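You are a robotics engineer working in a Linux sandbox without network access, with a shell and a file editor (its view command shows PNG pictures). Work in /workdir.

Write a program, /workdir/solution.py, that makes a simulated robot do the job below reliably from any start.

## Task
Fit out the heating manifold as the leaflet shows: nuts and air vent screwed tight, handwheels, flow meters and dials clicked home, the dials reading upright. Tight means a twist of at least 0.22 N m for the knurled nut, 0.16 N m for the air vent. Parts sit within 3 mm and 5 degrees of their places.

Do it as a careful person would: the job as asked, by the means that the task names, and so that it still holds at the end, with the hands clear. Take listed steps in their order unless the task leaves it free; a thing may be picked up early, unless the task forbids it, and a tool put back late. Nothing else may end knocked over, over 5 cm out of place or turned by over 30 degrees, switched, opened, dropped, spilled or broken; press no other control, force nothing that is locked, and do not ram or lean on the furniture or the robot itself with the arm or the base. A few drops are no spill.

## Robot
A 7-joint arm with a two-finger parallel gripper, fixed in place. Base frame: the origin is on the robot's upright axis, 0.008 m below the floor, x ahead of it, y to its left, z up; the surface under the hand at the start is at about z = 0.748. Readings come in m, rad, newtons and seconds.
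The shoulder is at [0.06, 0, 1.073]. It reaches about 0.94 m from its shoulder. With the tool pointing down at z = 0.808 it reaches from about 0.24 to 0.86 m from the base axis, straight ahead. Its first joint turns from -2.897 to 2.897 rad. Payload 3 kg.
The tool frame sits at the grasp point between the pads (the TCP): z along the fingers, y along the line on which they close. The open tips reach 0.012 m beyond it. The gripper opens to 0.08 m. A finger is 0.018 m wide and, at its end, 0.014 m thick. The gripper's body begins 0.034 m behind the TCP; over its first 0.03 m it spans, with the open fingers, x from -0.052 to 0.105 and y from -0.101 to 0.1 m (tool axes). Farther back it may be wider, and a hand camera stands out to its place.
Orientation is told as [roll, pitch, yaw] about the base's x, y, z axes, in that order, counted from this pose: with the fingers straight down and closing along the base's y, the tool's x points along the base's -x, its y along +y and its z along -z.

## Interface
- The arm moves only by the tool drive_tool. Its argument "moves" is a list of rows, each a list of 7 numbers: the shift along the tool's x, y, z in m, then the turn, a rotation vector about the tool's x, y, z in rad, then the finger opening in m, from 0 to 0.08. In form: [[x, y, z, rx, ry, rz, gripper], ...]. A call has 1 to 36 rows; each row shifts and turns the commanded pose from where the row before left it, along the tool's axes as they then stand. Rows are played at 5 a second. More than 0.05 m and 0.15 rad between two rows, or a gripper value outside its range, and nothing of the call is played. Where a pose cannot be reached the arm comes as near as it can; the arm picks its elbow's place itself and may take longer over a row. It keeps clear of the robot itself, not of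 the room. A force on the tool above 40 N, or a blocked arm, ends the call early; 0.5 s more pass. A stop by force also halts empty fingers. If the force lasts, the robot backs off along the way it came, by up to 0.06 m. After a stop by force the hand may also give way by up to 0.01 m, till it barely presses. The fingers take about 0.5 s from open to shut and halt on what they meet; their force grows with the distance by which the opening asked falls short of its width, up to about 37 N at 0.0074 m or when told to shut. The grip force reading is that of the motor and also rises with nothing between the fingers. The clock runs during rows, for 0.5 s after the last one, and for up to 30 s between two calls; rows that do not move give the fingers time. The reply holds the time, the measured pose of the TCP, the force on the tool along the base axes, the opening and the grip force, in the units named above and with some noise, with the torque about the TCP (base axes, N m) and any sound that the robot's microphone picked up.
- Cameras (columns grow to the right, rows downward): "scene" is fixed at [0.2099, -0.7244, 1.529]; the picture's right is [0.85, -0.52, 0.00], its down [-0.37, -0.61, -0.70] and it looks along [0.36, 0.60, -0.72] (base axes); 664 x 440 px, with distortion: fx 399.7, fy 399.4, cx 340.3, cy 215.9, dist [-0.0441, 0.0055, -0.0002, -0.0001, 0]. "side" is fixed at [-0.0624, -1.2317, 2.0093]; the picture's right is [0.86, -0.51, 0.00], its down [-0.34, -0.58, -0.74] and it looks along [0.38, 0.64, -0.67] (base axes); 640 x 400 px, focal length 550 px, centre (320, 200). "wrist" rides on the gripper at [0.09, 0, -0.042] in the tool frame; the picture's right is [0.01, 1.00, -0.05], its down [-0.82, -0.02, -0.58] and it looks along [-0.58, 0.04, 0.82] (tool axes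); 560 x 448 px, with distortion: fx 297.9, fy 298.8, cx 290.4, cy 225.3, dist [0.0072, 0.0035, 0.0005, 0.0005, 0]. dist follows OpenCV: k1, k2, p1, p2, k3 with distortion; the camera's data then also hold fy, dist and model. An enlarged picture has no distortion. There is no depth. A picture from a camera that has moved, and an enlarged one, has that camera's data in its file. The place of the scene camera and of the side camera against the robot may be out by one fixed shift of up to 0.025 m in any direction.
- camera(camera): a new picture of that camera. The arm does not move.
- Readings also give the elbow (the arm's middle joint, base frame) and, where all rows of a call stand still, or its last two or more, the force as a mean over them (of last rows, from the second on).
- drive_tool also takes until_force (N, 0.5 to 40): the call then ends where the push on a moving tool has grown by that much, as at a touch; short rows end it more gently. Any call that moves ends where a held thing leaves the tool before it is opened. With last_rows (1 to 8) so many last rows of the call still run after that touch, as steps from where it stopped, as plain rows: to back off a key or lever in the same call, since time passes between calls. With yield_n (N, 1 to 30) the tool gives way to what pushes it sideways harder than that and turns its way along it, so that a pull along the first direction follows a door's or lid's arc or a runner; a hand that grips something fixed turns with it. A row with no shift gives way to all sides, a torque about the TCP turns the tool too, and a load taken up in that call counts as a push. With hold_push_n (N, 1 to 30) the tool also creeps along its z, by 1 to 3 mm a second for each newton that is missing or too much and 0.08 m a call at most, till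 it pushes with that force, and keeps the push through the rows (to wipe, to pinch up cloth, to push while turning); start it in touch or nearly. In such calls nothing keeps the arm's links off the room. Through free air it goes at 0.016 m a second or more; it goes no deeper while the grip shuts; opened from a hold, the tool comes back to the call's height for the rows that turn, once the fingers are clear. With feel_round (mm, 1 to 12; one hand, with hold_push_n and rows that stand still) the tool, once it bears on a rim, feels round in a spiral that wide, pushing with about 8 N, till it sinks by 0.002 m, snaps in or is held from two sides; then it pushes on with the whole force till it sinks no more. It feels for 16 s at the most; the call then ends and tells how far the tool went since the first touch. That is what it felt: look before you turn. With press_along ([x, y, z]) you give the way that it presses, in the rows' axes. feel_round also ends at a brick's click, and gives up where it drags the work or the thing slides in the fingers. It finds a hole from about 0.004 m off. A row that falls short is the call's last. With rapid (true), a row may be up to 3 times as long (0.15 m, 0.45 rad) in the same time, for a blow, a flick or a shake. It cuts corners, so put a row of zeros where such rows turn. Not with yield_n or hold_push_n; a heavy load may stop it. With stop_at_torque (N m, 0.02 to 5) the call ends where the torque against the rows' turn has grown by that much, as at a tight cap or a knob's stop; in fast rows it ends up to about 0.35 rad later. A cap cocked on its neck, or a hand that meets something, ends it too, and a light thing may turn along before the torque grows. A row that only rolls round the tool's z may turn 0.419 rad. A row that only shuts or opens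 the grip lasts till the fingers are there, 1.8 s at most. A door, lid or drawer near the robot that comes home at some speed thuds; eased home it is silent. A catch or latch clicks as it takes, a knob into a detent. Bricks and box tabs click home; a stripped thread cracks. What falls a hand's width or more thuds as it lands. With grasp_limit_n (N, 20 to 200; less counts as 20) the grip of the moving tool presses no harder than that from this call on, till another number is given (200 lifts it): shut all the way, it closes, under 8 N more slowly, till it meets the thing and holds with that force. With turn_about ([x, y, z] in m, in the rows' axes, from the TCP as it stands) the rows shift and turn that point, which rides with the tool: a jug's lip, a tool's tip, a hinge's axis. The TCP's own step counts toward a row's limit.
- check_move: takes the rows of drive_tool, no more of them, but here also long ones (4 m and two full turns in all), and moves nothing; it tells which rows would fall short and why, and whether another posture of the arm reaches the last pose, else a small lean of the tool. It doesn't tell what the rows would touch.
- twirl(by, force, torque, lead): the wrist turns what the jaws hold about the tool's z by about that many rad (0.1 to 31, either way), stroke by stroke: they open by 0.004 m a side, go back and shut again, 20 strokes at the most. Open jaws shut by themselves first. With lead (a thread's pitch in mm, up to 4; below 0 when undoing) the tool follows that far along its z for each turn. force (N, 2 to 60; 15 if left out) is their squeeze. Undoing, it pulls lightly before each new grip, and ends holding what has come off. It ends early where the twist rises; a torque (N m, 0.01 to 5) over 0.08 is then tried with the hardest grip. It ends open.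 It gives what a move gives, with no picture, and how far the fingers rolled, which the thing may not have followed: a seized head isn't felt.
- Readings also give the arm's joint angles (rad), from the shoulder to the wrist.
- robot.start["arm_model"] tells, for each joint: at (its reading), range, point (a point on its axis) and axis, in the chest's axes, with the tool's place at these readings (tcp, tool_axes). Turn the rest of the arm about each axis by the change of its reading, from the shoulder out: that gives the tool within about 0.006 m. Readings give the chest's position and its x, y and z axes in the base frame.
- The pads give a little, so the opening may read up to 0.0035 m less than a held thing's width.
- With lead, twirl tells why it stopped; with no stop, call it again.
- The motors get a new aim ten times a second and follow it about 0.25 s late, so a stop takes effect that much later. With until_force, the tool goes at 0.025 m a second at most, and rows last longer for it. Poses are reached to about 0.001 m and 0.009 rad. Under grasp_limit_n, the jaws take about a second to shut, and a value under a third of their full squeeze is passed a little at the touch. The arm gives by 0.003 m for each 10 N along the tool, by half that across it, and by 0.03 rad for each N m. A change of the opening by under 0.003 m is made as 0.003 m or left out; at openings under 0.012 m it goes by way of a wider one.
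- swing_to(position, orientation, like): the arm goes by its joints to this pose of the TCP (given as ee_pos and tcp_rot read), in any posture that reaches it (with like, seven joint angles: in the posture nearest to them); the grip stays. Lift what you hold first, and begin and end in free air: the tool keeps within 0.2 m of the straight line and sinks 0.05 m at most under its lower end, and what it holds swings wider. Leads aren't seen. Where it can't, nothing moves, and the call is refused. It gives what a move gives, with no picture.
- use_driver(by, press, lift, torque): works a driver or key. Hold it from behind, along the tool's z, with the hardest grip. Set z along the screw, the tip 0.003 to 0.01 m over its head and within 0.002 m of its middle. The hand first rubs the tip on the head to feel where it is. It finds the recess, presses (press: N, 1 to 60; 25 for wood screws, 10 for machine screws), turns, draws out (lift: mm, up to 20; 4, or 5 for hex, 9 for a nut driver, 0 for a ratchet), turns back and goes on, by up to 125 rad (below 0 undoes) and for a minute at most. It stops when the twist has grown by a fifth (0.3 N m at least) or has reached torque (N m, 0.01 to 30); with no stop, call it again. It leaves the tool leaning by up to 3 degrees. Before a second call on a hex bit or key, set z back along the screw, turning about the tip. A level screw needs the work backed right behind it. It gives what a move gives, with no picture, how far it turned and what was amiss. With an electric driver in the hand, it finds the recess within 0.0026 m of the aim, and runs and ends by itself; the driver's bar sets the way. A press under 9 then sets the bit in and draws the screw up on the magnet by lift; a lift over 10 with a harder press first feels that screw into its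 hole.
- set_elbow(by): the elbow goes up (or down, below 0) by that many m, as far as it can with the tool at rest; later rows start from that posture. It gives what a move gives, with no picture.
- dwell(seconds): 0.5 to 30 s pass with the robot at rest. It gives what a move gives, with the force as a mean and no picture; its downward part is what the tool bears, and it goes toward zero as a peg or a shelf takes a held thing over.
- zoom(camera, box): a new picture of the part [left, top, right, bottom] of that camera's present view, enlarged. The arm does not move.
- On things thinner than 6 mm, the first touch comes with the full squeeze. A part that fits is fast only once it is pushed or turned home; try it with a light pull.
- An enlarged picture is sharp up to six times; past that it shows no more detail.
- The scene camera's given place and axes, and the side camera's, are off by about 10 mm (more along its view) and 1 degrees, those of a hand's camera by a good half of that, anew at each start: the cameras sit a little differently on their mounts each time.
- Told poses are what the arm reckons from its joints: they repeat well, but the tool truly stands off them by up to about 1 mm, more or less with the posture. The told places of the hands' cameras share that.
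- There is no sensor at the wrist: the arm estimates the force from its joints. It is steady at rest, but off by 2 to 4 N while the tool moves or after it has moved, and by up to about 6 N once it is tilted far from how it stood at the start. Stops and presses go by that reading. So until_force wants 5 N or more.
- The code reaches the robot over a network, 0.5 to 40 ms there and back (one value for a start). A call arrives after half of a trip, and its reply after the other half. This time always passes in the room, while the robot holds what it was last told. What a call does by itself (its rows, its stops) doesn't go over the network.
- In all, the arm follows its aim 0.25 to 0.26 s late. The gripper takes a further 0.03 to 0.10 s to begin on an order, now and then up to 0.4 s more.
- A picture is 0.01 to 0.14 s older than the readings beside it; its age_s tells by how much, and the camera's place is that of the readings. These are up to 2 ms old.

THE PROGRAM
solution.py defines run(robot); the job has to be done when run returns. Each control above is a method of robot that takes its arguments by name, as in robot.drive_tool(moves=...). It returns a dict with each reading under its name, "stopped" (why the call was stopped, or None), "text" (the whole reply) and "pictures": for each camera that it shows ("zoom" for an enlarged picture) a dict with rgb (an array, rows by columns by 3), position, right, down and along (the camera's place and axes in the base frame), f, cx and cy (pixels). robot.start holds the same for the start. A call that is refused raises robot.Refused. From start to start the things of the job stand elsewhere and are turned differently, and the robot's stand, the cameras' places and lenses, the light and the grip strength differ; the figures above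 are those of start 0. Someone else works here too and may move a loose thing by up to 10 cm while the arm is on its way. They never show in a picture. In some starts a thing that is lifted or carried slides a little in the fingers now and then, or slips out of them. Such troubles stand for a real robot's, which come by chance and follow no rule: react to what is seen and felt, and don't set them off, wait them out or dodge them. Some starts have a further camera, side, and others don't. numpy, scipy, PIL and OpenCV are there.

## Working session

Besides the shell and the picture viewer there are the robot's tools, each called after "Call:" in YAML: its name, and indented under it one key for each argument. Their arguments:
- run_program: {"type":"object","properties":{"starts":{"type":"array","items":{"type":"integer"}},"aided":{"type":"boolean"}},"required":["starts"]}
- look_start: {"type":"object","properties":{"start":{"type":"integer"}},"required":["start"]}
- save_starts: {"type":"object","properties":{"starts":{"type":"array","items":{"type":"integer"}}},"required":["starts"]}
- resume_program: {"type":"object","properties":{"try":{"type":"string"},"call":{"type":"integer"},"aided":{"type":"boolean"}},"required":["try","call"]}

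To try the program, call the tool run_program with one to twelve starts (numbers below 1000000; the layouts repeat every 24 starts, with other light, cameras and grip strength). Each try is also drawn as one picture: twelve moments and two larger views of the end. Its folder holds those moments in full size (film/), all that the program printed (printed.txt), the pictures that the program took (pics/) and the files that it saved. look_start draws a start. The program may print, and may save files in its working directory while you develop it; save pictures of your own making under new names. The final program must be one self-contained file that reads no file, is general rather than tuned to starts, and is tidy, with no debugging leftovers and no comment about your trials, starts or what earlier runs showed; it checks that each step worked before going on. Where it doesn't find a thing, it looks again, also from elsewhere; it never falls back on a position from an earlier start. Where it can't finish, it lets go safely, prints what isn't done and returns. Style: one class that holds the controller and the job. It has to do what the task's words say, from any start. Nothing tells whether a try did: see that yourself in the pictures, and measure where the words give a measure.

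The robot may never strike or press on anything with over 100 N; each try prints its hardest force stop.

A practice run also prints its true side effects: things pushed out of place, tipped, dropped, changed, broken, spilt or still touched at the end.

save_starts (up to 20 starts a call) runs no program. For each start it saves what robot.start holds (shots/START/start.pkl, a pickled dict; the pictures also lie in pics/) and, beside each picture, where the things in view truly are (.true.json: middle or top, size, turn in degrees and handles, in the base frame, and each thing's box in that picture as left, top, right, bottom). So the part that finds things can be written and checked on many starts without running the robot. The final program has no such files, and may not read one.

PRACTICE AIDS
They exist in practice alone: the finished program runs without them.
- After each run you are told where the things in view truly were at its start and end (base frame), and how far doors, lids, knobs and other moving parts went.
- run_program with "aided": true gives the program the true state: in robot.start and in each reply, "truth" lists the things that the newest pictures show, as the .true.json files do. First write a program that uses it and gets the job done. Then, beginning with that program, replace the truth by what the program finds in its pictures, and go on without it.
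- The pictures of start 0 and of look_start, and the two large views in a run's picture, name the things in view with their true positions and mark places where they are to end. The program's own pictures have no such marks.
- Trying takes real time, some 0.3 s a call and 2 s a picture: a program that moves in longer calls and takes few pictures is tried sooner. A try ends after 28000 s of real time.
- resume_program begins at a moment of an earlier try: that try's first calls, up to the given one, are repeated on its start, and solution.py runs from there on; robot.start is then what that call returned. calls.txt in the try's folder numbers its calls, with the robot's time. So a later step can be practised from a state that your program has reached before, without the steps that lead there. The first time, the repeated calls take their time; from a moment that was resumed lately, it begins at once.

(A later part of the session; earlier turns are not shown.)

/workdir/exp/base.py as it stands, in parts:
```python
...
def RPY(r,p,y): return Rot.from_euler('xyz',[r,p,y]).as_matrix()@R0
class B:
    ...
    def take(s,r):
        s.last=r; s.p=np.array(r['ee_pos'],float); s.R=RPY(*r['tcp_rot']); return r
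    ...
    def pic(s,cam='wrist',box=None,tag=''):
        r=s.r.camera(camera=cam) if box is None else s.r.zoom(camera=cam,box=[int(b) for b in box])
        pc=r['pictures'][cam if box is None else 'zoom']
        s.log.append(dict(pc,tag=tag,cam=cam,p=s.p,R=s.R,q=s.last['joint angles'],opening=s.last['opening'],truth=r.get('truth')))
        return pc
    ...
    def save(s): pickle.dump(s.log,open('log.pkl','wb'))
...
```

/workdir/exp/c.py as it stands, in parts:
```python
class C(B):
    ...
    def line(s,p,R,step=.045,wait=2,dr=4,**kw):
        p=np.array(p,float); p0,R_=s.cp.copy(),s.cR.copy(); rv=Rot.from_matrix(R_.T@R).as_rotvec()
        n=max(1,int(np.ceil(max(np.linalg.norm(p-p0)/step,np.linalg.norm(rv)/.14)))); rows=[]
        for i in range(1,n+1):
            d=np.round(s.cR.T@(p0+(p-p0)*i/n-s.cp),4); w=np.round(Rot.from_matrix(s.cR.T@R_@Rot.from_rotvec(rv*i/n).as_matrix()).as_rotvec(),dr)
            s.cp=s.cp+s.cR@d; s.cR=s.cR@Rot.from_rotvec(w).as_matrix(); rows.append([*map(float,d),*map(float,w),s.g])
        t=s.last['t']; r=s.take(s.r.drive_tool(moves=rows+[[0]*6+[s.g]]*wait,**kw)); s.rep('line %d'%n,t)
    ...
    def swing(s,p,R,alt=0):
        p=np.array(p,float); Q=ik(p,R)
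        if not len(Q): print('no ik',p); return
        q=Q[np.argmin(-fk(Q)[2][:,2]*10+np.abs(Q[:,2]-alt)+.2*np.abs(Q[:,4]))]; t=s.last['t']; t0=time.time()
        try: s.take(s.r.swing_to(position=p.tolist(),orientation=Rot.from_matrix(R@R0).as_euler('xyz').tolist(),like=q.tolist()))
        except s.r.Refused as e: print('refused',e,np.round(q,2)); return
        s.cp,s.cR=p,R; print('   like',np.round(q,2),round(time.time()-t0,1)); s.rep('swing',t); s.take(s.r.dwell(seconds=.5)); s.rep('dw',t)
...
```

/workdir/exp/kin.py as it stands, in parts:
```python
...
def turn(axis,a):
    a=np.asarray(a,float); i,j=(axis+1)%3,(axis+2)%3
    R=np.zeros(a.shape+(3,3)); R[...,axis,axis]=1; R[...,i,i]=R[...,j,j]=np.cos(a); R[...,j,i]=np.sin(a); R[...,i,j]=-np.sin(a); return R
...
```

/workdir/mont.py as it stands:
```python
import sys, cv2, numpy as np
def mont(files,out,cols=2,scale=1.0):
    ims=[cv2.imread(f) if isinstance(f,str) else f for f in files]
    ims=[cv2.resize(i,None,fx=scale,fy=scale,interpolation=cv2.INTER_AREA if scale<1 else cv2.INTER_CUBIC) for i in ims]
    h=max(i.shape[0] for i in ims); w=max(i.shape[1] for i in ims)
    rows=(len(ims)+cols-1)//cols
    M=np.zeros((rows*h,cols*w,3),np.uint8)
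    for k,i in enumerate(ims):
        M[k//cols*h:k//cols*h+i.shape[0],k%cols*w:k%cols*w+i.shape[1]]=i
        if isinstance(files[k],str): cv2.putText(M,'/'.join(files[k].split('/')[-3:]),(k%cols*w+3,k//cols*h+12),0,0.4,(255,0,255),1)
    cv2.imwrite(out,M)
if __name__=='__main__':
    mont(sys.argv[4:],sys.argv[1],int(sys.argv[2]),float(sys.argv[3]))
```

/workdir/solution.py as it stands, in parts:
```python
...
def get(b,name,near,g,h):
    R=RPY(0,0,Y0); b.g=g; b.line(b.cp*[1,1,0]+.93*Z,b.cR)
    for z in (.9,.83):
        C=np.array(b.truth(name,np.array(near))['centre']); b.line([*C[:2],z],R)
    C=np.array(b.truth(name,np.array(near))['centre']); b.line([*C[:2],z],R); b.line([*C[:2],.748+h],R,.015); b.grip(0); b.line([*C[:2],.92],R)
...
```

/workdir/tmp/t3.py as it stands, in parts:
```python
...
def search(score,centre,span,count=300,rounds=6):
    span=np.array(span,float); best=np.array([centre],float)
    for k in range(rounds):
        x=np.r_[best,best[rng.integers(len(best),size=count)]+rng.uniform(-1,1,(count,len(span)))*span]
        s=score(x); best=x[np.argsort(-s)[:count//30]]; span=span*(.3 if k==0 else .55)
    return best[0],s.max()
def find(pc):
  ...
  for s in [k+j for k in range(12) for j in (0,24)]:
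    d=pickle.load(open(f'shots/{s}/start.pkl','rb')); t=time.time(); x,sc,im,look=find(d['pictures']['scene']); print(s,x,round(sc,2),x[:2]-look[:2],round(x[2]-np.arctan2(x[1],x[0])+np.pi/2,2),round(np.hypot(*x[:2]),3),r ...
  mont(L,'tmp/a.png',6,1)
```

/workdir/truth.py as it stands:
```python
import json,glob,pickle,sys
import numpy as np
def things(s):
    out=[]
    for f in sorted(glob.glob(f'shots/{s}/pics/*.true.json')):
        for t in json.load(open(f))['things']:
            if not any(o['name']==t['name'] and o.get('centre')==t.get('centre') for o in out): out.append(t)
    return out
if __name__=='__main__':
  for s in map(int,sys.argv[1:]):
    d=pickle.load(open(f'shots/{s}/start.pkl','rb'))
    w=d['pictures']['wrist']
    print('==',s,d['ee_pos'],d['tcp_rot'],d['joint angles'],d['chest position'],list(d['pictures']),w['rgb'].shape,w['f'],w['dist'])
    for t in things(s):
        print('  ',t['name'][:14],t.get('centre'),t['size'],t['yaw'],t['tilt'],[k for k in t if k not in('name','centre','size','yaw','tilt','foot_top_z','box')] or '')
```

View /workdir/tmp/a.png

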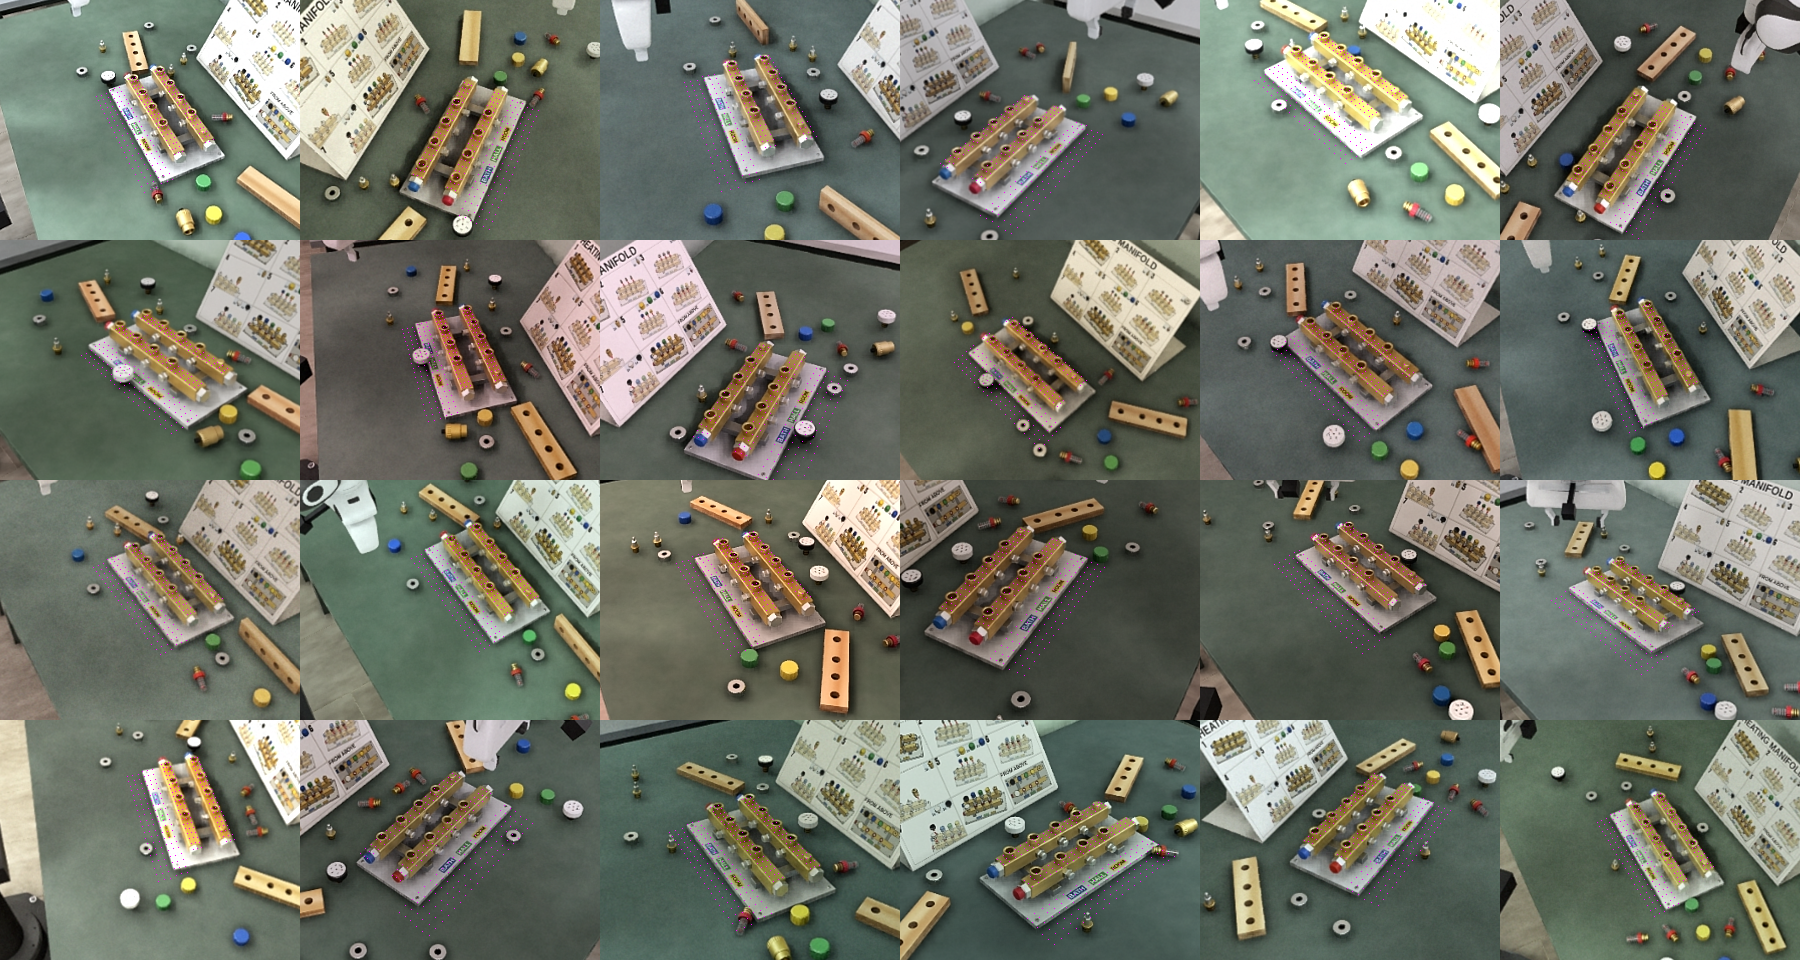

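```bash
cd /workdir && cat > tmp/t4.py <<'E'
import sys; sys.path.insert(0,'.'); sys.path.insert(0,'tmp')
from t3 import *
from truth import things
im=np.zeros((800,1400,3),np.uint8)
col=dict(insert=(0,200,200),nut=(200,200,200),handwheel=(255,100,0),meter=(0,0,255),gauge=(255,0,255),thermometer=(255,0,255),vent=(0,255,0),block=(0,80,160))
for s in range(12):
    x=np.mean([find(pickle.load(open(f'shots/{s+j}/start.pkl','rb'))['pictures']['scene'])[0] for j in (0,24)],0)
    f=lambda p:tuple(int(v) for v in (turn(2,-x[2])[:2,:2]@(np.array(p[:2])-x[:2]))*[1000,-1000]+[700,400])
    for t in things(s):
        k=t['name'].split()[-1]
        cv2.circle(im,f(t['centre']),6,col.get(k,(90,90,90)),-1); cv2.putText(im,str(s),f(t['centre']),0,.4,(255,255,255))
        if k not in col: print(s,t,f(t['centre']))
for k in range(0,1400,100): cv2.line(im,(k,0),(k,800),(50,50,50)); cv2.line(im,(0,k),(1400,k),(50,50,50))
cv2.rectangle(im,(700-176,400-76),(700+176,500),(255,255,255)); cv2.imwrite('tmp/a.png',im)
E
python3 tmp/t4.py
python3 - <<'E'
import re
F=re.search(r"FIND='''(.*?)'''",open('/workdir/tmp/t3.py').read(),re.S).group(1)
body='''
Z=np.array([0,0,1.])
def run(robot):
    b=C(robot); x=find(robot.start['pictures']['scene'])[0]; O=np.r_[x[:2],.745]; M=turn(2,x[2]); yaw=x[2]+np.pi/2
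    T=robot.start['truth']
    b.log.append(dict(robot.start['pictures']['scene'],tag='scene',cam='scene',p=b.p,R=b.R,truth=T,opening=.08))
    b.log.append(dict(robot.start['pictures']['wrist'],tag='start',cam='wrist',p=b.p,R=b.R,truth=T,opening=.08))
    def at(p,R,tag): b.swing(p,R); b.pic(tag=tag)
    for dx,dy in ((0,0),(-.33,0),(.33,0)):
        p=O+M@[dx,dy,.33]; at(p,RPY(0,.6,np.arctan2(p[1],p[0])*.3+yaw*.7+np.pi),'survey')
    for a in (np.pi,np.pi/2,0,-1.3): at(O+Z*.14,RPY(0,0,yaw+a),'cal')
    at(O+M@[0,-.05,.22],RPY(0,0,yaw),'cal')
    P=np.array([t['centre'][:2] for t in T]); c=[O+M@[dx,-.18,0] for dx in np.arange(-.1,.11,.05)]
    p=max(c,key=lambda p:np.linalg.norm(P-p[:2],axis=1).min()); b.g=0
    zt=min(t['foot_top_z'][0] for t in T if t['name']=='knurled nut'); p[2]=zt
    b.line(p+Z*.16,b.cR,.03); b.pic(tag='closed'); b.line(p+Z*.02,b.cR,.02); b.line(p+Z*.005,b.cR,.001,0,until_force=6); b.take(robot.dwell(seconds=.5))
    b.log.append(dict(tag='touch',p=b.p,R=b.R,force=b.last['force'])); b.line(p+Z*.15,b.cR,.02); b.save(); P_('touch',b.log[-1]['p'][2]-.012,zt,b.log[-1]['force'])
P_=print
print=lambda *a,**k:None
'''
open('/workdir/solution.py','w').write('import cv2\n'+''.join(open('/workdir/exp/'+f).read() for f in ('base.py','kin.py','c.py'))+F+body)
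E
```

```text
(no output)
```

View /workdir/tmp/a.png

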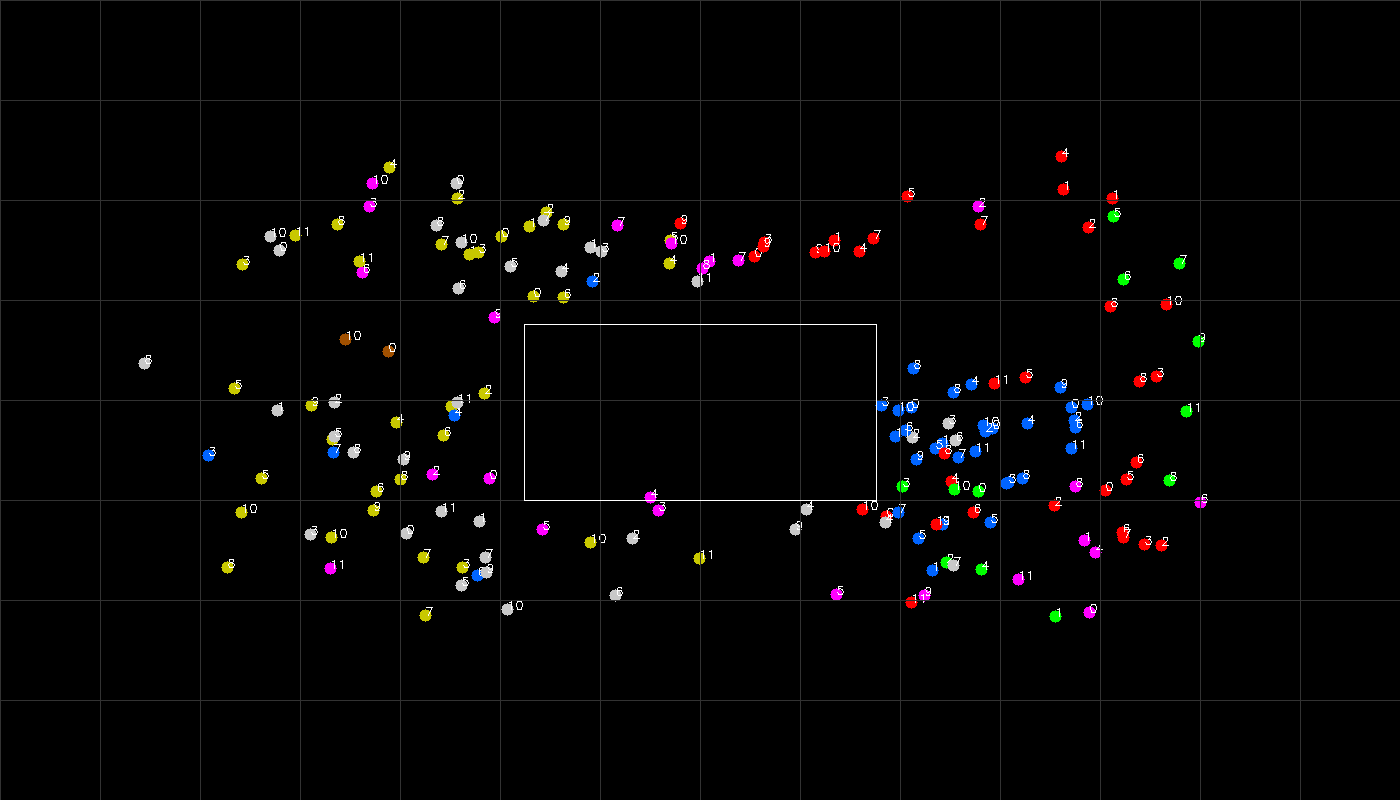

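Call:
run_program:
  starts: [0,1,2,27,4,5,6,31,8,9,10,11]
  aided: true

```text
start 0: the program ran to its end; ended at 46 s after 30 calls; force stops 0; side effects: none; picture: runs/009_start0/film.png
truly, at the start (base frame, m): valve insert middle [0.727, 0.046, 0.77], turned -150.0 degrees; valve insert middle [0.79, 0.072, 0.77], turned 141.0 degrees; valve insert middle [0.605, 0.261, 0.77], turned 123.0 degrees; knurled nut middle [0.798, 0.294, 0.755], turned 23.0 degrees; knurled nut middle [0.504, 0.197, 0.755], turned 8.0 degrees; knurled nut middle [0.847, 0.111, 0.755], turned 170.0 degrees; blue handwheel middle [0.561, -0.478, 0.759], turned -93.0 degrees; green handwheel middle [0.578, -0.319, 0.759], turned -96.0 degrees; yellow handwheel middle [0.548, -0.397, 0.759], turned -95.0 degrees; flow meter middle [0.472, -0.283, 0.759], turned 150.0 degrees; flow meter middle [0.744, -0.178, 0.759], turned 139.0 degrees; flow meter middle [0.475, -0.503, 0.759], turned 11.0 degrees; pressure gauge middle [0.55, 0.108, 0.767], turned 68.0 degrees; dial thermometer middle [0.355, -0.475, 0.767], turned -15.0 degrees; air vent middle [0.487, -0.377, 0.764], turned -106.0 degrees; valve block middle [0.687, 0.196, 0.757], turned -110.0 degrees
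truly, at the end (base frame, m): valve insert middle [0.727, 0.046, 0.77], turned -150.0 degrees; valve insert middle [0.79, 0.072, 0.77], turned 141.0 degrees; valve insert middle [0.605, 0.261, 0.77], turned 123.0 degrees; knurled nut middle [0.798, 0.294, 0.755], turned 23.0 degrees; knurled nut middle [0.504, 0.197, 0.755], turned 8.0 degrees; knurled nut middle [0.847, 0.111, 0.755], turned 170.0 degrees; blue handwheel middle [0.561, -0.478, 0.759], turned -93.0 degrees; green handwheel middle [0.578, -0.319, 0.759], turned -96.0 degrees; yellow handwheel middle [0.548, -0.397, 0.759], turned -95.0 degrees; flow meter middle [0.472, -0.283, 0.759], turned 150.0 degrees; flow meter middle [0.744, -0.178, 0.759], turned 139.0 degrees; flow meter middle [0.475, -0.503, 0.759], turned 11.0 degrees; pressure gauge middle [0.55, 0.108, 0.767], turned 68.0 degrees; dial thermometer middle [0.355, -0.475, 0.767], turned -15.0 degrees; air vent middle [0.487, -0.377, 0.764], turned -106.0 degrees; valve block middle [0.687, 0.196, 0.757], turned -110.0 degrees
touch 0.7479 0.748 [0.5, -0.5, 0.7]

start 1: the program ran to its end; ended at 45 s after 30 calls; force stops 0; side effects: none; picture: runs/009_start1/film.png
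truly, at the start (base frame, m): valve insert middle [0.787, 0.322, 0.764], turned -65.0 degrees; valve insert middle [0.599, 0.379, 0.764], turned 126.0 degrees; valve insert middle [0.752, 0.378, 0.764], turned -39.0 degrees; knurled nut middle [0.773, 0.259, 0.75], turned 62.0 degrees; knurled nut middle [0.575, 0.551, 0.75], turned -128.0 degrees; knurled nut middle [0.488, 0.337, 0.75], turned -116.0 degrees; blue handwheel middle [0.492, -0.118, 0.753], turned -90.0 degrees; green handwheel middle [0.62, -0.113, 0.753], turned -105.0 degrees; yellow handwheel middle [0.587, -0.182, 0.753], turned -74.0 degrees; flow meter middle [0.883, -0.254, 0.753], turned 47.0 degrees; flow meter middle [0.809, 0.018, 0.753], turned -82.0 degrees; flow meter middle [0.886, -0.204, 0.753], turned -104.0 degrees; pressure gauge middle [0.773, 0.139, 0.761], turned 21.0 degrees; dial thermometer middle [0.54, -0.266, 0.761], turned 102.0 degrees; air vent middle [0.461, -0.246, 0.758], turned -92.0 degrees
truly, at the end (base frame, m): valve insert middle [0.787, 0.322, 0.764], turned -65.0 degrees; valve insert middle [0.599, 0.379, 0.764], turned 126.0 degrees; valve insert middle [0.752, 0.378, 0.764], turned -39.0 degrees; knurled nut middle [0.773, 0.259, 0.75], turned 62.0 degrees; knurled nut middle [0.575, 0.551, 0.75], turned -128.0 degrees; knurled nut middle [0.488, 0.337, 0.75], turned -116.0 degrees; blue handwheel middle [0.492, -0.118, 0.753], turned -90.0 degrees; green handwheel middle [0.62, -0.113, 0.753], turned -105.0 degrees; yellow handwheel middle [0.587, -0.182, 0.753], turned -74.0 degrees; flow meter middle [0.883, -0.254, 0.753], turned 47.0 degrees; flow meter middle [0.809, 0.018, 0.753], turned -82.0 degrees; flow meter middle [0.886, -0.204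, 0.753], turned -104.0 degrees; pressure gauge middle [0.773, 0.139, 0.761], turned 21.0 degrees; dial thermometer middle [0.54, -0.266, 0.761], turned 102.0 degrees; air vent middle [0.461, -0.246, 0.758], turned -92.0 degrees; valve block middle [0.67, 0.51, 0.766], turned -78.0 degrees
touch 0.7424999999999999 0.742 [0.0, -0.2, -2.1]

start 2: the program ran to its end; ended at 45 s after 30 calls; force stops 0; side effects: none; picture: runs/009_start2/film.png
truly, at the start (base frame, m): valve insert middle [0.646, 0.242, 0.761], turned -124.0 degrees; valve insert middle [0.831, 0.191, 0.761], turned 76.0 degrees; valve insert middle [0.839, 0.281, 0.761], turned 36.0 degrees; knurled nut middle [0.629, -0.188, 0.744], turned 9.0 degrees; knurled nut middle [0.511, 0.086, 0.744], turned 93.0 degrees; knurled nut middle [0.628, 0.391, 0.744], turned -176.0 degrees; blue handwheel middle [0.765, 0.141, 0.748], turned -59.0 degrees; green handwheel middle [0.639, -0.26, 0.748], turned -90.0 degrees; yellow handwheel middle [0.656, -0.348, 0.748], turned -66.0 degrees; flow meter middle [0.849, -0.35, 0.749], turned -36.0 degrees; flow meter middle [0.57, -0.334, 0.749], turned -153.0 degrees; flow meter middle [0.536, -0.443, 0.749], turned 1.0 degrees; pressure gauge middle [0.562, 0.289, 0.757], turned -63.0 degrees; dial thermometer middle [0.863, -0.239, 0.757], turned -174.0 degrees; air vent middle [0.506, -0.229, 0.753], turned -106.0 degrees
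truly, at the end (base frame, m): valve insert middle [0.646, 0.242, 0.761], turned -124.0 degrees; valve insert middle [0.831, 0.191, 0.761], turned 76.0 degrees; valve insert middle [0.839, 0.281, 0.761], turned 36.0 degrees; knurled nut middle [0.629, -0.188, 0.744], turned 9.0 degrees; knurled nut middle [0.511, 0.086, 0.744], turned 93.0 degrees; knurled nut middle [0.628, 0.391, 0.744], turned -176.0 degrees; blue handwheel middle [0.765, 0.141, 0.748], turned -59.0 degrees; green handwheel middle [0.639, -0.26, 0.748], turned -90.0 degrees; yellow handwheel middle [0.656, -0.348, 0.748], turned -66.0 degrees; flow meter middle [0.849, -0.35, 0.749], turned -36.0 degrees; flow meter middle [0.57, -0.334, 0.749], turned -153.0 degrees; flow meter middle [0.536, -0.443, 0.749], turned 1.0 degrees; pressure gauge middle [0.562, 0.289, 0.757], turned -63.0 degrees; dial thermometer middle [0.863, -0.239, 0.757], turned -174.0 degrees; air vent middle [0.506, -0.229, 0.753], turned -106.0 degrees; meter block middle [0.751, -0.297, 0.746], turned -93.0 degrees
touch 0.7369 0.737 [0.4, -0.3, 0.3]

start 27: the program ran to its end; ended at 44 s after 30 calls; force stops 0; side effects: none; picture: runs/009_start27/film.png
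truly, at the start (base frame, m): valve insert middle [0.337, 0.813, 0.768], turned -133.0 degrees; valve insert middle [0.277, 0.443, 0.768], turned 141.0 degrees; valve insert middle [0.512, 0.653, 0.768], turned -135.0 degrees; knurled nut middle [0.599, 0.567, 0.752], turned 74.0 degrees; knurled nut middle [0.721, 0.199, 0.752], turned -39.0 degrees; knurled nut middle [0.192, 0.574, 0.752], turned 4.0 degrees; blue handwheel middle [0.177, 0.702, 0.756], turned -50.0 degrees; green handwheel middle [0.722, 0.115, 0.756], turned -14.0 degrees; yellow handwheel middle [0.687, 0.259, 0.756], turned -45.0 degrees; flow meter middle [0.72, 0.457, 0.756], turned 34.0 degrees; flow meter middle [0.901, 0.086, 0.756], turned -7.0 degrees; flow meter middle [0.773, -0.025, 0.756], turned -42.0 degrees; pressure gauge middle [0.468, 0.763, 0.765], turned -168.0 degrees; dial thermometer middle [0.455, 0.344, 0.765], turned -11.0 degrees; air vent middle [0.644, 0.187, 0.761], turned 31.0 degrees
truly, at the end (base frame, m): valve insert middle [0.337, 0.813, 0.768], turned -133.0 degrees; valve insert middle [0.277, 0.443, 0.768], turned 141.0 degrees; valve insert middle [0.512, 0.653, 0.768], turned -135.0 degrees; knurled nut middle [0.599, 0.567, 0.752], turned 74.0 degrees; knurled nut middle [0.721, 0.199, 0.752], turned -39.0 degrees; knurled nut middle [0.192, 0.574, 0.752], turned 4.0 degrees; blue handwheel middle [0.177, 0.702, 0.756], turned -50.0 degrees; green handwheel middle [0.722, 0.115, 0.756], turned -14.0 degrees; yellow handwheel middle [0.687, 0.259, 0.756], turned -45.0 degrees; flow meter middle [0.72, 0.457, 0.756], turned 34.0 degrees; flow meter middle [0.901, 0.086, 0.756], turned -7.0 degrees; flow meter middle [0.773, -0.025, 0.756], turned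 -42.0 degrees; pressure gauge middle [0.468, 0.763, 0.765], turned -168.0 degrees; dial thermometer middle [0.455, 0.344, 0.765], turned -11.0 degrees; air vent middle [0.644, 0.187, 0.761], turned 31.0 degrees; meter block middle [0.826, 0.265, 0.754], turned -40.0 degrees
touch 0.7452 0.745 [-0.7, -1.1, 1.8]

start 4: the program ran to its end; ended at 41 s after 30 calls; force stops 0; side effects: none; picture: runs/009_start4/film.png
truly, at the start (base frame, m): valve insert middle [0.836, 0.417, 0.756], turned -88.0 degrees; valve insert middle [0.736, 0.138, 0.756], turned 135.0 degrees; valve insert middle [0.581, 0.414, 0.756], turned -106.0 degrees; knurled nut middle [0.488, 0.005, 0.741], turned 179.0 degrees; knurled nut middle [0.473, -0.073, 0.741], turned -3.0 degrees; knurled nut middle [0.73, 0.247, 0.741], turned -53.0 degrees; blue handwheel middle [0.61, -0.162, 0.745], turned -97.0 degrees; green handwheel middle [0.57, -0.217, 0.745], turned -101.0 degrees; yellow handwheel middle [0.587, 0.356, 0.745], turned -110.0 degrees; flow meter middle [0.837, -0.255, 0.745], turned -91.0 degrees; flow meter middle [0.513, -0.14, 0.745], turned -114.0 degrees; flow meter middle [0.745, -0.052, 0.745], turned 99.0 degrees; pressure gauge middle [0.502, 0.161, 0.753], turned -50.0 degrees; dial thermometer middle [0.44, -0.283, 0.753], turned -4.0 degrees; air vent middle [0.425, -0.169, 0.749], turned -140.0 degrees
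truly, at the end (base frame, m): valve insert middle [0.836, 0.417, 0.756], turned -88.0 degrees; valve insert middle [0.736, 0.138, 0.756], turned 135.0 degrees; valve insert middle [0.581, 0.414, 0.756], turned -106.0 degrees; knurled nut middle [0.488, 0.005, 0.741], turned 179.0 degrees; knurled nut middle [0.473, -0.073, 0.741], turned -3.0 degrees; knurled nut middle [0.73, 0.247, 0.741], turned -53.0 degrees; blue handwheel middle [0.61, -0.162, 0.745], turned -97.0 degrees; green handwheel middle [0.57, -0.217, 0.745], turned -101.0 degrees; yellow handwheel middle [0.587, 0.356, 0.745], turned -110.0 degrees; flow meter middle [0.837, -0.255, 0.745], turned -91.0 degrees; flow meter middle [0.513, -0.14, 0.745], turned -114.0 degrees; flow meter middle [0.745, -0.052, 0.745], turned 99.0 degrees; pressure gauge middle [0.502, 0.161, 0.753], turned -50.0 degrees; dial thermometer middle [0.44, -0.283, 0.753], turned -4.0 degrees; air vent middle [0.425, -0.169, 0.749], turned -140.0 degrees; valve block middle [0.692, 0.46, 0.743], turned -116.0 degrees
touch 0.7342 0.734 [-0.3, 0.8, 0.3]

start 5: the program ran to its end; ended at 46 s after 30 calls; force stops 0; side effects: none; picture: runs/009_start5/film.png
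truly, at the start (base frame, m): valve insert middle [0.612, 0.554, 0.77], turned -56.0 degrees; valve insert middle [0.803, 0.135, 0.77], turned 119.0 degrees; valve insert middle [0.525, 0.519, 0.77], turned -139.0 degrees; knurled nut middle [0.574, 0.45, 0.754], turned 59.0 degrees; knurled nut middle [0.761, 0.292, 0.754], turned -74.0 degrees; knurled nut middle [0.439, 0.309, 0.754], turned 49.0 degrees; blue handwheel middle [0.622, -0.149, 0.757], turned -100.0 degrees; green handwheel middle [0.531, -0.141, 0.757], turned -63.0 degrees; yellow handwheel middle [0.554, -0.211, 0.757], turned -102.0 degrees; flow meter middle [0.702, -0.232, 0.758], turned 42.0 degrees; flow meter middle [0.61, -0.342, 0.758], turned 87.0 degrees; flow meter middle [0.87, -0.096, 0.758], turned -107.0 degrees; pressure gauge middle [0.502, 0.234, 0.766], turned -91.0 degrees; dial thermometer middle [0.467, -0.065, 0.766], turned -123.0 degrees; air vent middle [0.87, -0.303, 0.763], turned -14.0 degrees
truly, at the end (base frame, m): valve insert middle [0.612, 0.554, 0.77], turned -56.0 degrees; valve insert middle [0.803, 0.135, 0.77], turned 119.0 degrees; valve insert middle [0.525, 0.519, 0.77], turned -139.0 degrees; knurled nut middle [0.574, 0.45, 0.754], turned 59.0 degrees; knurled nut middle [0.761, 0.292, 0.754], turned -74.0 degrees; knurled nut middle [0.439, 0.309, 0.754], turned 49.0 degrees; blue handwheel middle [0.622, -0.149, 0.757], turned -100.0 degrees; green handwheel middle [0.531, -0.141, 0.757], turned -63.0 degrees; yellow handwheel middle [0.554, -0.211, 0.757], turned -102.0 degrees; flow meter middle [0.702, -0.232, 0.758], turned 42.0 degrees; flow meter middle [0.61, -0.342, 0.758], turned 87.0 degrees; flow meter middle [0.87, -0.096, 0.758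], turned -107.0 degrees; pressure gauge middle [0.502, 0.234, 0.766], turned -91.0 degrees; dial thermometer middle [0.467, -0.065, 0.766], turned -123.0 degrees; air vent middle [0.87, -0.303, 0.763], turned -14.0 degrees; valve block middle [0.653, 0.412, 0.755], turned -119.0 degrees
touch 0.7462 0.746 [0.7, 0.0, 1.2]

start 6: the program ran to its end; ended at 42 s after 30 calls; force stops 0; side effects: none; picture: runs/009_start6/film.png
truly, at the start (base frame, m): valve insert middle [0.813, 0.237, 0.772], turned 93.0 degrees; valve insert middle [0.669, 0.349, 0.772], turned -107.0 degrees; valve insert middle [0.609, 0.413, 0.772], turned -165.0 degrees; knurled nut middle [0.816, 0.343, 0.757], turned 2.0 degrees; knurled nut middle [0.519, 0.168, 0.757], turned -41.0 degrees; knurled nut middle [0.693, -0.162, 0.757], turned -43.0 degrees; blue handwheel middle [0.531, 0.307, 0.76], turned -69.0 degrees; green handwheel middle [0.7, -0.112, 0.76], turned -81.0 degrees; yellow handwheel middle [0.713, -0.281, 0.76], turned -53.0 degrees; flow meter middle [0.611, -0.334, 0.761], turned 29.0 degrees; flow meter middle [0.682, -0.344, 0.761], turned -74.0 degrees; flow meter middle [0.622, -0.184, 0.761], turned -50.0 degrees; pressure gauge middle [0.827, 0.439, 0.769], turned 129.0 degrees; dial thermometer middle [0.645, -0.411, 0.769], turned -146.0 degrees; air vent middle [0.864, -0.321, 0.765], turned -73.0 degrees
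truly, at the end (base frame, m): valve insert middle [0.813, 0.237, 0.772], turned 93.0 degrees; valve insert middle [0.669, 0.349, 0.772], turned -107.0 degrees; valve insert middle [0.609, 0.413, 0.772], turned -165.0 degrees; knurled nut middle [0.816, 0.343, 0.757], turned 2.0 degrees; knurled nut middle [0.519, 0.168, 0.757], turned -41.0 degrees; knurled nut middle [0.693, -0.162, 0.757], turned -43.0 degrees; blue handwheel middle [0.531, 0.307, 0.76], turned -69.0 degrees; green handwheel middle [0.7, -0.112, 0.76], turned -81.0 degrees; yellow handwheel middle [0.713, -0.281, 0.76], turned -53.0 degrees; flow meter middle [0.611, -0.334, 0.761], turned 29.0 degrees; flow meter middle [0.682, -0.344, 0.761], turned -74.0 degrees; flow meter middle [0.622, -0.184, 0.761], turned -50.0 degrees; pressure gauge middle [0.827, 0.439, 0.769], turned 129.0 degrees; dial thermometer middle [0.645, -0.411, 0.769], turned -146.0 degrees; air vent middle [0.864, -0.321, 0.765], turned -73.0 degrees; meter block middle [0.789, -0.207, 0.774], turned -86.0 degrees
touch 0.7498 0.75 [0.3, -0.3, 2.0]

start 31: the program ran to its end; ended at 43 s after 30 calls; force stops 0; side effects: none; picture: runs/009_start31/film.png
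truly, at the start (base frame, m): valve insert middle [0.715, 0.433, 0.758], turned -28.0 degrees; valve insert middle [0.344, 0.417, 0.758], turned -123.0 degrees; valve insert middle [0.402, 0.424, 0.758], turned -129.0 degrees; knurled nut middle [0.407, 0.362, 0.743], turned -3.0 degrees; knurled nut middle [0.748, 0.333, 0.743], turned -160.0 degrees; knurled nut middle [0.439, -0.105, 0.743], turned 132.0 degrees; blue handwheel middle [0.499, 0.523, 0.746], turned -88.0 degrees; green handwheel middle [0.487, -0.045, 0.746], turned -45.0 degrees; yellow handwheel middle [0.547, -0.101, 0.746], turned -86.0 degrees; flow meter middle [0.481, -0.272, 0.747], turned -74.0 degrees; flow meter middle [0.758, 0.003, 0.747], turned 105.0 degrees; flow meter middle [0.781, -0.103, 0.747], turned -43.0 degrees; pressure gauge middle [0.749, 0.259, 0.755], turned -92.0 degrees; dial thermometer middle [0.724, 0.135, 0.755], turned 95.0 degrees; air vent middle [0.759, -0.304, 0.751], turned 106.0 degrees
truly, at the end (base frame, m): valve insert middle [0.715, 0.433, 0.758], turned -28.0 degrees; valve insert middle [0.344, 0.417, 0.758], turned -123.0 degrees; valve insert middle [0.402, 0.424, 0.758], turned -129.0 degrees; knurled nut middle [0.407, 0.362, 0.743], turned -3.0 degrees; knurled nut middle [0.748, 0.333, 0.743], turned -160.0 degrees; knurled nut middle [0.439, -0.105, 0.743], turned 132.0 degrees; blue handwheel middle [0.499, 0.523, 0.746], turned -88.0 degrees; green handwheel middle [0.487, -0.045, 0.746], turned -45.0 degrees; yellow handwheel middle [0.547, -0.101, 0.746], turned -86.0 degrees; flow meter middle [0.481, -0.272, 0.747], turned -74.0 degrees; flow meter middle [0.758, 0.003, 0.747], turned 105.0 degrees; flow meter middle [0.781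, -0.103, 0.747], turned -43.0 degrees; pressure gauge middle [0.749, 0.259, 0.755], turned -92.0 degrees; dial thermometer middle [0.724, 0.135, 0.755], turned 95.0 degrees; air vent middle [0.759, -0.304, 0.751], turned 106.0 degrees; meter block middle [0.634, -0.126, 0.744], turned -119.0 degrees
touch 0.7358 0.735 [2.1, -1.1, 1.4]

start 8: the program ran to its end; ended at 45 s after 30 calls; force stops 0; side effects: none; picture: runs/009_start8/film.png
truly, at the start (base frame, m): valve insert middle [0.619, -0.129, 0.767], turned 115.0 degrees; valve insert middle [0.683, 0.054, 0.767], turned -70.0 degrees; valve insert middle [0.84, -0.271, 0.767], turned -72.0 degrees; knurled nut middle [0.884, -0.037, 0.752], turned -41.0 degrees; knurled nut middle [0.767, -0.338, 0.752], turned -29.0 degrees; knurled nut middle [0.671, -0.116, 0.752], turned -153.0 degrees; blue handwheel middle [0.168, -0.558, 0.756], turned -136.0 degrees; green handwheel middle [0.277, -0.573, 0.756], turned -109.0 degrees; yellow handwheel middle [0.323, -0.563, 0.756], turned -132.0 degrees; flow meter middle [0.15, -0.709, 0.756], turned 1.0 degrees; flow meter middle [0.242, -0.523, 0.756], turned 90.0 degrees; flow meter middle [0.223, -0.743, 0.756], turned 15.0 degrees; pressure gauge middle [0.545, -0.49, 0.764], turned 94.0 degrees; dial thermometer middle [0.124, -0.589, 0.764], turned 77.0 degrees; air vent middle [0.06, -0.658, 0.76], turned 136.0 degrees
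truly, at the end (base frame, m): valve insert middle [0.619, -0.129, 0.767], turned 115.0 degrees; valve insert middle [0.683, 0.054, 0.767], turned -70.0 degrees; valve insert middle [0.84, -0.271, 0.767], turned -72.0 degrees; knurled nut middle [0.884, -0.037, 0.752], turned -41.0 degrees; knurled nut middle [0.767, -0.338, 0.752], turned -29.0 degrees; knurled nut middle [0.671, -0.116, 0.752], turned -153.0 degrees; blue handwheel middle [0.168, -0.558, 0.756], turned -136.0 degrees; green handwheel middle [0.277, -0.573, 0.756], turned -109.0 degrees; yellow handwheel middle [0.323, -0.563, 0.756], turned -132.0 degrees; flow meter middle [0.15, -0.709, 0.756], turned 1.0 degrees; flow meter middle [0.242, -0.523, 0.756], turned 90.0 degrees; flow meter middle [0.223, -0.743, 0.756], turned 15.0 degrees; pressure gauge middle [0.545, -0.49, 0.764], turned 94.0 degrees; dial thermometer middle [0.124, -0.589, 0.764], turned 77.0 degrees; air vent middle [0.06, -0.658, 0.76], turned 136.0 degrees; meter block middle [0.293, -0.638, 0.754], turned -167.0 degrees
touch 0.7457 0.745 [1.0, -0.1, 0.1]

start 9: the program ran to its end; ended at 46 s after 30 calls; force stops 0; side effects: none; picture: runs/009_start9/film.png
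truly, at the start (base frame, m): valve insert middle [0.557, 0.21, 0.77], turned -68.0 degrees; valve insert middle [0.668, 0.261, 0.77], turned -30.0 degrees; valve insert middle [0.821, -0.009, 0.77], turned 90.0 degrees; knurled nut middle [0.493, -0.208, 0.756], turned -164.0 degrees; knurled nut middle [0.483, 0.104, 0.756], turned -51.0 degrees; knurled nut middle [0.604, 0.175, 0.756], turned -102.0 degrees; blue handwheel middle [0.606, -0.486, 0.759], turned -57.0 degrees; green handwheel middle [0.482, -0.354, 0.759], turned -79.0 degrees; yellow handwheel middle [0.55, -0.335, 0.759], turned -96.0 degrees; flow meter middle [0.766, -0.257, 0.759], turned 111.0 degrees; flow meter middle [0.809, -0.126, 0.759], turned 81.0 degrees; flow meter middle [0.778, -0.206, 0.759], turned -43.0 degrees; pressure gauge middle [0.736, 0.069, 0.767], turned -10.0 degrees; dial thermometer middle [0.414, -0.329, 0.767], turned -106.0 degrees; air vent middle [0.637, -0.628, 0.763], turned -85.0 degrees
truly, at the end (base frame, m): valve insert middle [0.557, 0.21, 0.77], turned -68.0 degrees; valve insert middle [0.668, 0.261, 0.77], turned -30.0 degrees; valve insert middle [0.821, -0.009, 0.77], turned 90.0 degrees; knurled nut middle [0.493, -0.208, 0.756], turned -164.0 degrees; knurled nut middle [0.483, 0.104, 0.756], turned -51.0 degrees; knurled nut middle [0.604, 0.175, 0.756], turned -102.0 degrees; blue handwheel middle [0.606, -0.486, 0.759], turned -57.0 degrees; green handwheel middle [0.482, -0.354, 0.759], turned -79.0 degrees; yellow handwheel middle [0.55, -0.335, 0.759], turned -96.0 degrees; flow meter middle [0.766, -0.257, 0.759], turned 111.0 degrees; flow meter middle [0.809, -0.126, 0.759], turned 81.0 degrees; flow meter middle [0.778, -0.206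, 0.759], turned -43.0 degrees; pressure gauge middle [0.736, 0.069, 0.767], turned -10.0 degrees; dial thermometer middle [0.414, -0.329, 0.767], turned -106.0 degrees; air vent middle [0.637, -0.628, 0.763], turned -85.0 degrees; valve block middle [0.791, 0.192, 0.757], turned -134.0 degrees
touch 0.7488 0.749 [-0.5, 0.1, 1.6]

start 10: the program ran to its end; ended at 45 s after 30 calls; force stops 0; side effects: none; picture: runs/009_start10/film.png
truly, at the start (base frame, m): valve insert middle [0.493, 0.03, 0.759], turned 2.0 degrees; valve insert middle [0.519, 0.288, 0.759], turned -112.0 degrees; valve insert middle [0.551, 0.376, 0.759], turned 145.0 degrees; knurled nut middle [0.824, 0.324, 0.743], turned -134.0 degrees; knurled nut middle [0.433, 0.118, 0.743], turned -80.0 degrees; knurled nut middle [0.802, 0.134, 0.743], turned -167.0 degrees; blue handwheel middle [0.59, -0.476, 0.747], turned -98.0 degrees; green handwheel middle [0.577, -0.371, 0.747], turned -103.0 degrees; yellow handwheel middle [0.599, -0.287, 0.747], turned -128.0 degrees; flow meter middle [0.504, -0.244, 0.747], turned 128.0 degrees; flow meter middle [0.683, -0.563, 0.747], turned 151.0 degrees; flow meter middle [0.764, -0.227, 0.747], turned 43.0 degrees; pressure gauge middle [0.868, 0.218, 0.756], turned 171.0 degrees; dial thermometer middle [0.784, -0.075, 0.756], turned 169.0 degrees; air vent middle [0.516, -0.337, 0.752], turned -104.0 degrees; valve block middle [0.715, 0.258, 0.745], turned -70.0 degrees
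truly, at the end (base frame, m): valve insert middle [0.493, 0.03, 0.759], turned 2.0 degrees; valve insert middle [0.519, 0.288, 0.759], turned -112.0 degrees; valve insert middle [0.551, 0.376, 0.759], turned 145.0 degrees; knurled nut middle [0.824, 0.324, 0.743], turned -134.0 degrees; knurled nut middle [0.433, 0.118, 0.743], turned -80.0 degrees; knurled nut middle [0.802, 0.134, 0.743], turned -167.0 degrees; blue handwheel middle [0.59, -0.476, 0.747], turned -98.0 degrees; green handwheel middle [0.577, -0.371, 0.747], turned -103.0 degrees; yellow handwheel middle [0.599, -0.287, 0.747], turned -128.0 degrees; flow meter middle [0.504, -0.244, 0.747], turned 128.0 degrees; flow meter middle [0.683, -0.563, 0.747], turned 151.0 degrees; flow meter middle [0.764, -0.227, 0.747], turned 43.0 degrees; pressure gauge middle [0.868, 0.218, 0.756], turned 171.0 degrees; dial thermometer middle [0.784, -0.075, 0.756], turned 169.0 degrees; air vent middle [0.516, -0.337, 0.752], turned -104.0 degrees
touch 0.7363999999999999 0.736 [1.9, 0.8, 0.5]

start 11: the program ran to its end; ended at 44 s after 30 calls; force stops 0; side effects: none; picture: runs/009_start11/film.png
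truly, at the start (base frame, m): valve insert middle [0.334, 0.834, 0.76], turned -82.0 degrees; valve insert middle [0.364, 0.772, 0.76], turned 140.0 degrees; valve insert middle [0.42, 0.324, 0.76], turned 55.0 degrees; knurled nut middle [0.603, 0.531, 0.745], turned 107.0 degrees; knurled nut middle [0.259, 0.53, 0.745], turned 162.0 degrees; knurled nut middle [0.343, 0.601, 0.745], turned -22.0 degrees; blue handwheel middle [0.771, 0.158, 0.748], turned -68.0 degrees; green handwheel middle [0.648, 0.284, 0.748], turned -77.0 degrees; yellow handwheel middle [0.697, 0.22, 0.748], turned -45.0 degrees; flow meter middle [0.549, 0.15, 0.749], turned -86.0 degrees; flow meter middle [0.62, 0.191, 0.749], turned -137.0 degrees; flow meter middle [0.757, 0.258, 0.748], turned 147.0 degrees; pressure gauge middle [0.138, 0.562, 0.757], turned 87.0 degrees; dial thermometer middle [0.644, 0.096, 0.757], turned 42.0 degrees; air vent middle [0.881, 0.109, 0.753], turned 49.0 degrees
truly, at the end (base frame, m): valve insert middle [0.334, 0.834, 0.76], turned -82.0 degrees; valve insert middle [0.364, 0.772, 0.76], turned 140.0 degrees; valve insert middle [0.42, 0.324, 0.76], turned 55.0 degrees; knurled nut middle [0.603, 0.531, 0.745], turned 107.0 degrees; knurled nut middle [0.259, 0.53, 0.745], turned 162.0 degrees; knurled nut middle [0.343, 0.601, 0.745], turned -22.0 degrees; blue handwheel middle [0.771, 0.158, 0.748], turned -68.0 degrees; green handwheel middle [0.648, 0.284, 0.748], turned -77.0 degrees; yellow handwheel middle [0.697, 0.22, 0.748], turned -45.0 degrees; flow meter middle [0.549, 0.15, 0.749], turned -86.0 degrees; flow meter middle [0.62, 0.191, 0.749], turned -137.0 degrees; flow meter middle [0.757, 0.258, 0.748], turned 147.0 degrees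; pressure gauge middle [0.138, 0.562, 0.757], turned 87.0 degrees; dial thermometer middle [0.644, 0.096, 0.757], turned 42.0 degrees; air vent middle [0.881, 0.109, 0.753], turned 49.0 degrees; valve block middle [0.377, 0.699, 0.746], turned 4.0 degrees
touch 0.7373999999999999 0.737 [1.4, 1.3, 2.4]
```

```bash
cd /workdir && python3 - <<'E'
import pickle,numpy as np
from mont import mont
L=[]
for s in (6,27):
    lg=pickle.load(open(f'runs/009_start{s}/log.pkl','rb'))
    L+=[l['rgb'][...,::-1] for l in lg if l['tag'] in('survey','cal','closed')]
    for l in lg:
        if 'q' in l: print(l['tag'],np.round(l['q'],2))
mont(L,'tmp/a.png',5,.7)
E
```

```text
survey [ 0.02  0.14  0.11  2.12 -0.14  0.29 -2.96]
survey [ 0.72  0.44 -0.14  1.65 -0.33  0.52 -2.49]
survey [-0.73  0.31  0.41  1.88  0.16  0.4  -3.59]
cal [ 0.14  0.57 -0.01  1.76  0.01  0.81 -3.07]
cal [ 0.13  0.57  0.    1.75 -0.    0.82 -1.49]
cal [ 0.15  0.57 -0.02  1.76  0.02  0.82  0.07]
cal [ 0.17  0.57 -0.04  1.76  0.03  0.82  1.36]
cal [ 0.12  0.31  0.02  1.94 -0.01  0.89  0.1 ]
closed [ 0.01  0.07 -0.05  2.45  0.    0.62 -0.09]
survey [ 0.6   0.04  0.06  2.24  0.14  0.27 -3.34]
survey [ 0.96  0.16  0.2   2.06 -0.51  0.39 -2.45]
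survey [-0.5   0.52  0.78  1.73 -0.18  0.49 -3.51]
cal [ 0.61  0.48  0.05  1.92 -0.03  0.74 -3.26]
cal [ 0.65  0.48  0.01  1.91 -0.    0.75 -1.71]
cal [ 0.65  0.48  0.01  1.91 -0.01  0.75 -0.13]
cal [ 0.66  0.48 -0.01  1.91 -0.    0.75  1.16]
cal [ 0.62  0.22  0.02  2.08 -0.    0.84 -0.14]
closed [ 0.46  0.08 -0.07  2.46  0.01  0.6  -0.4 ]
```

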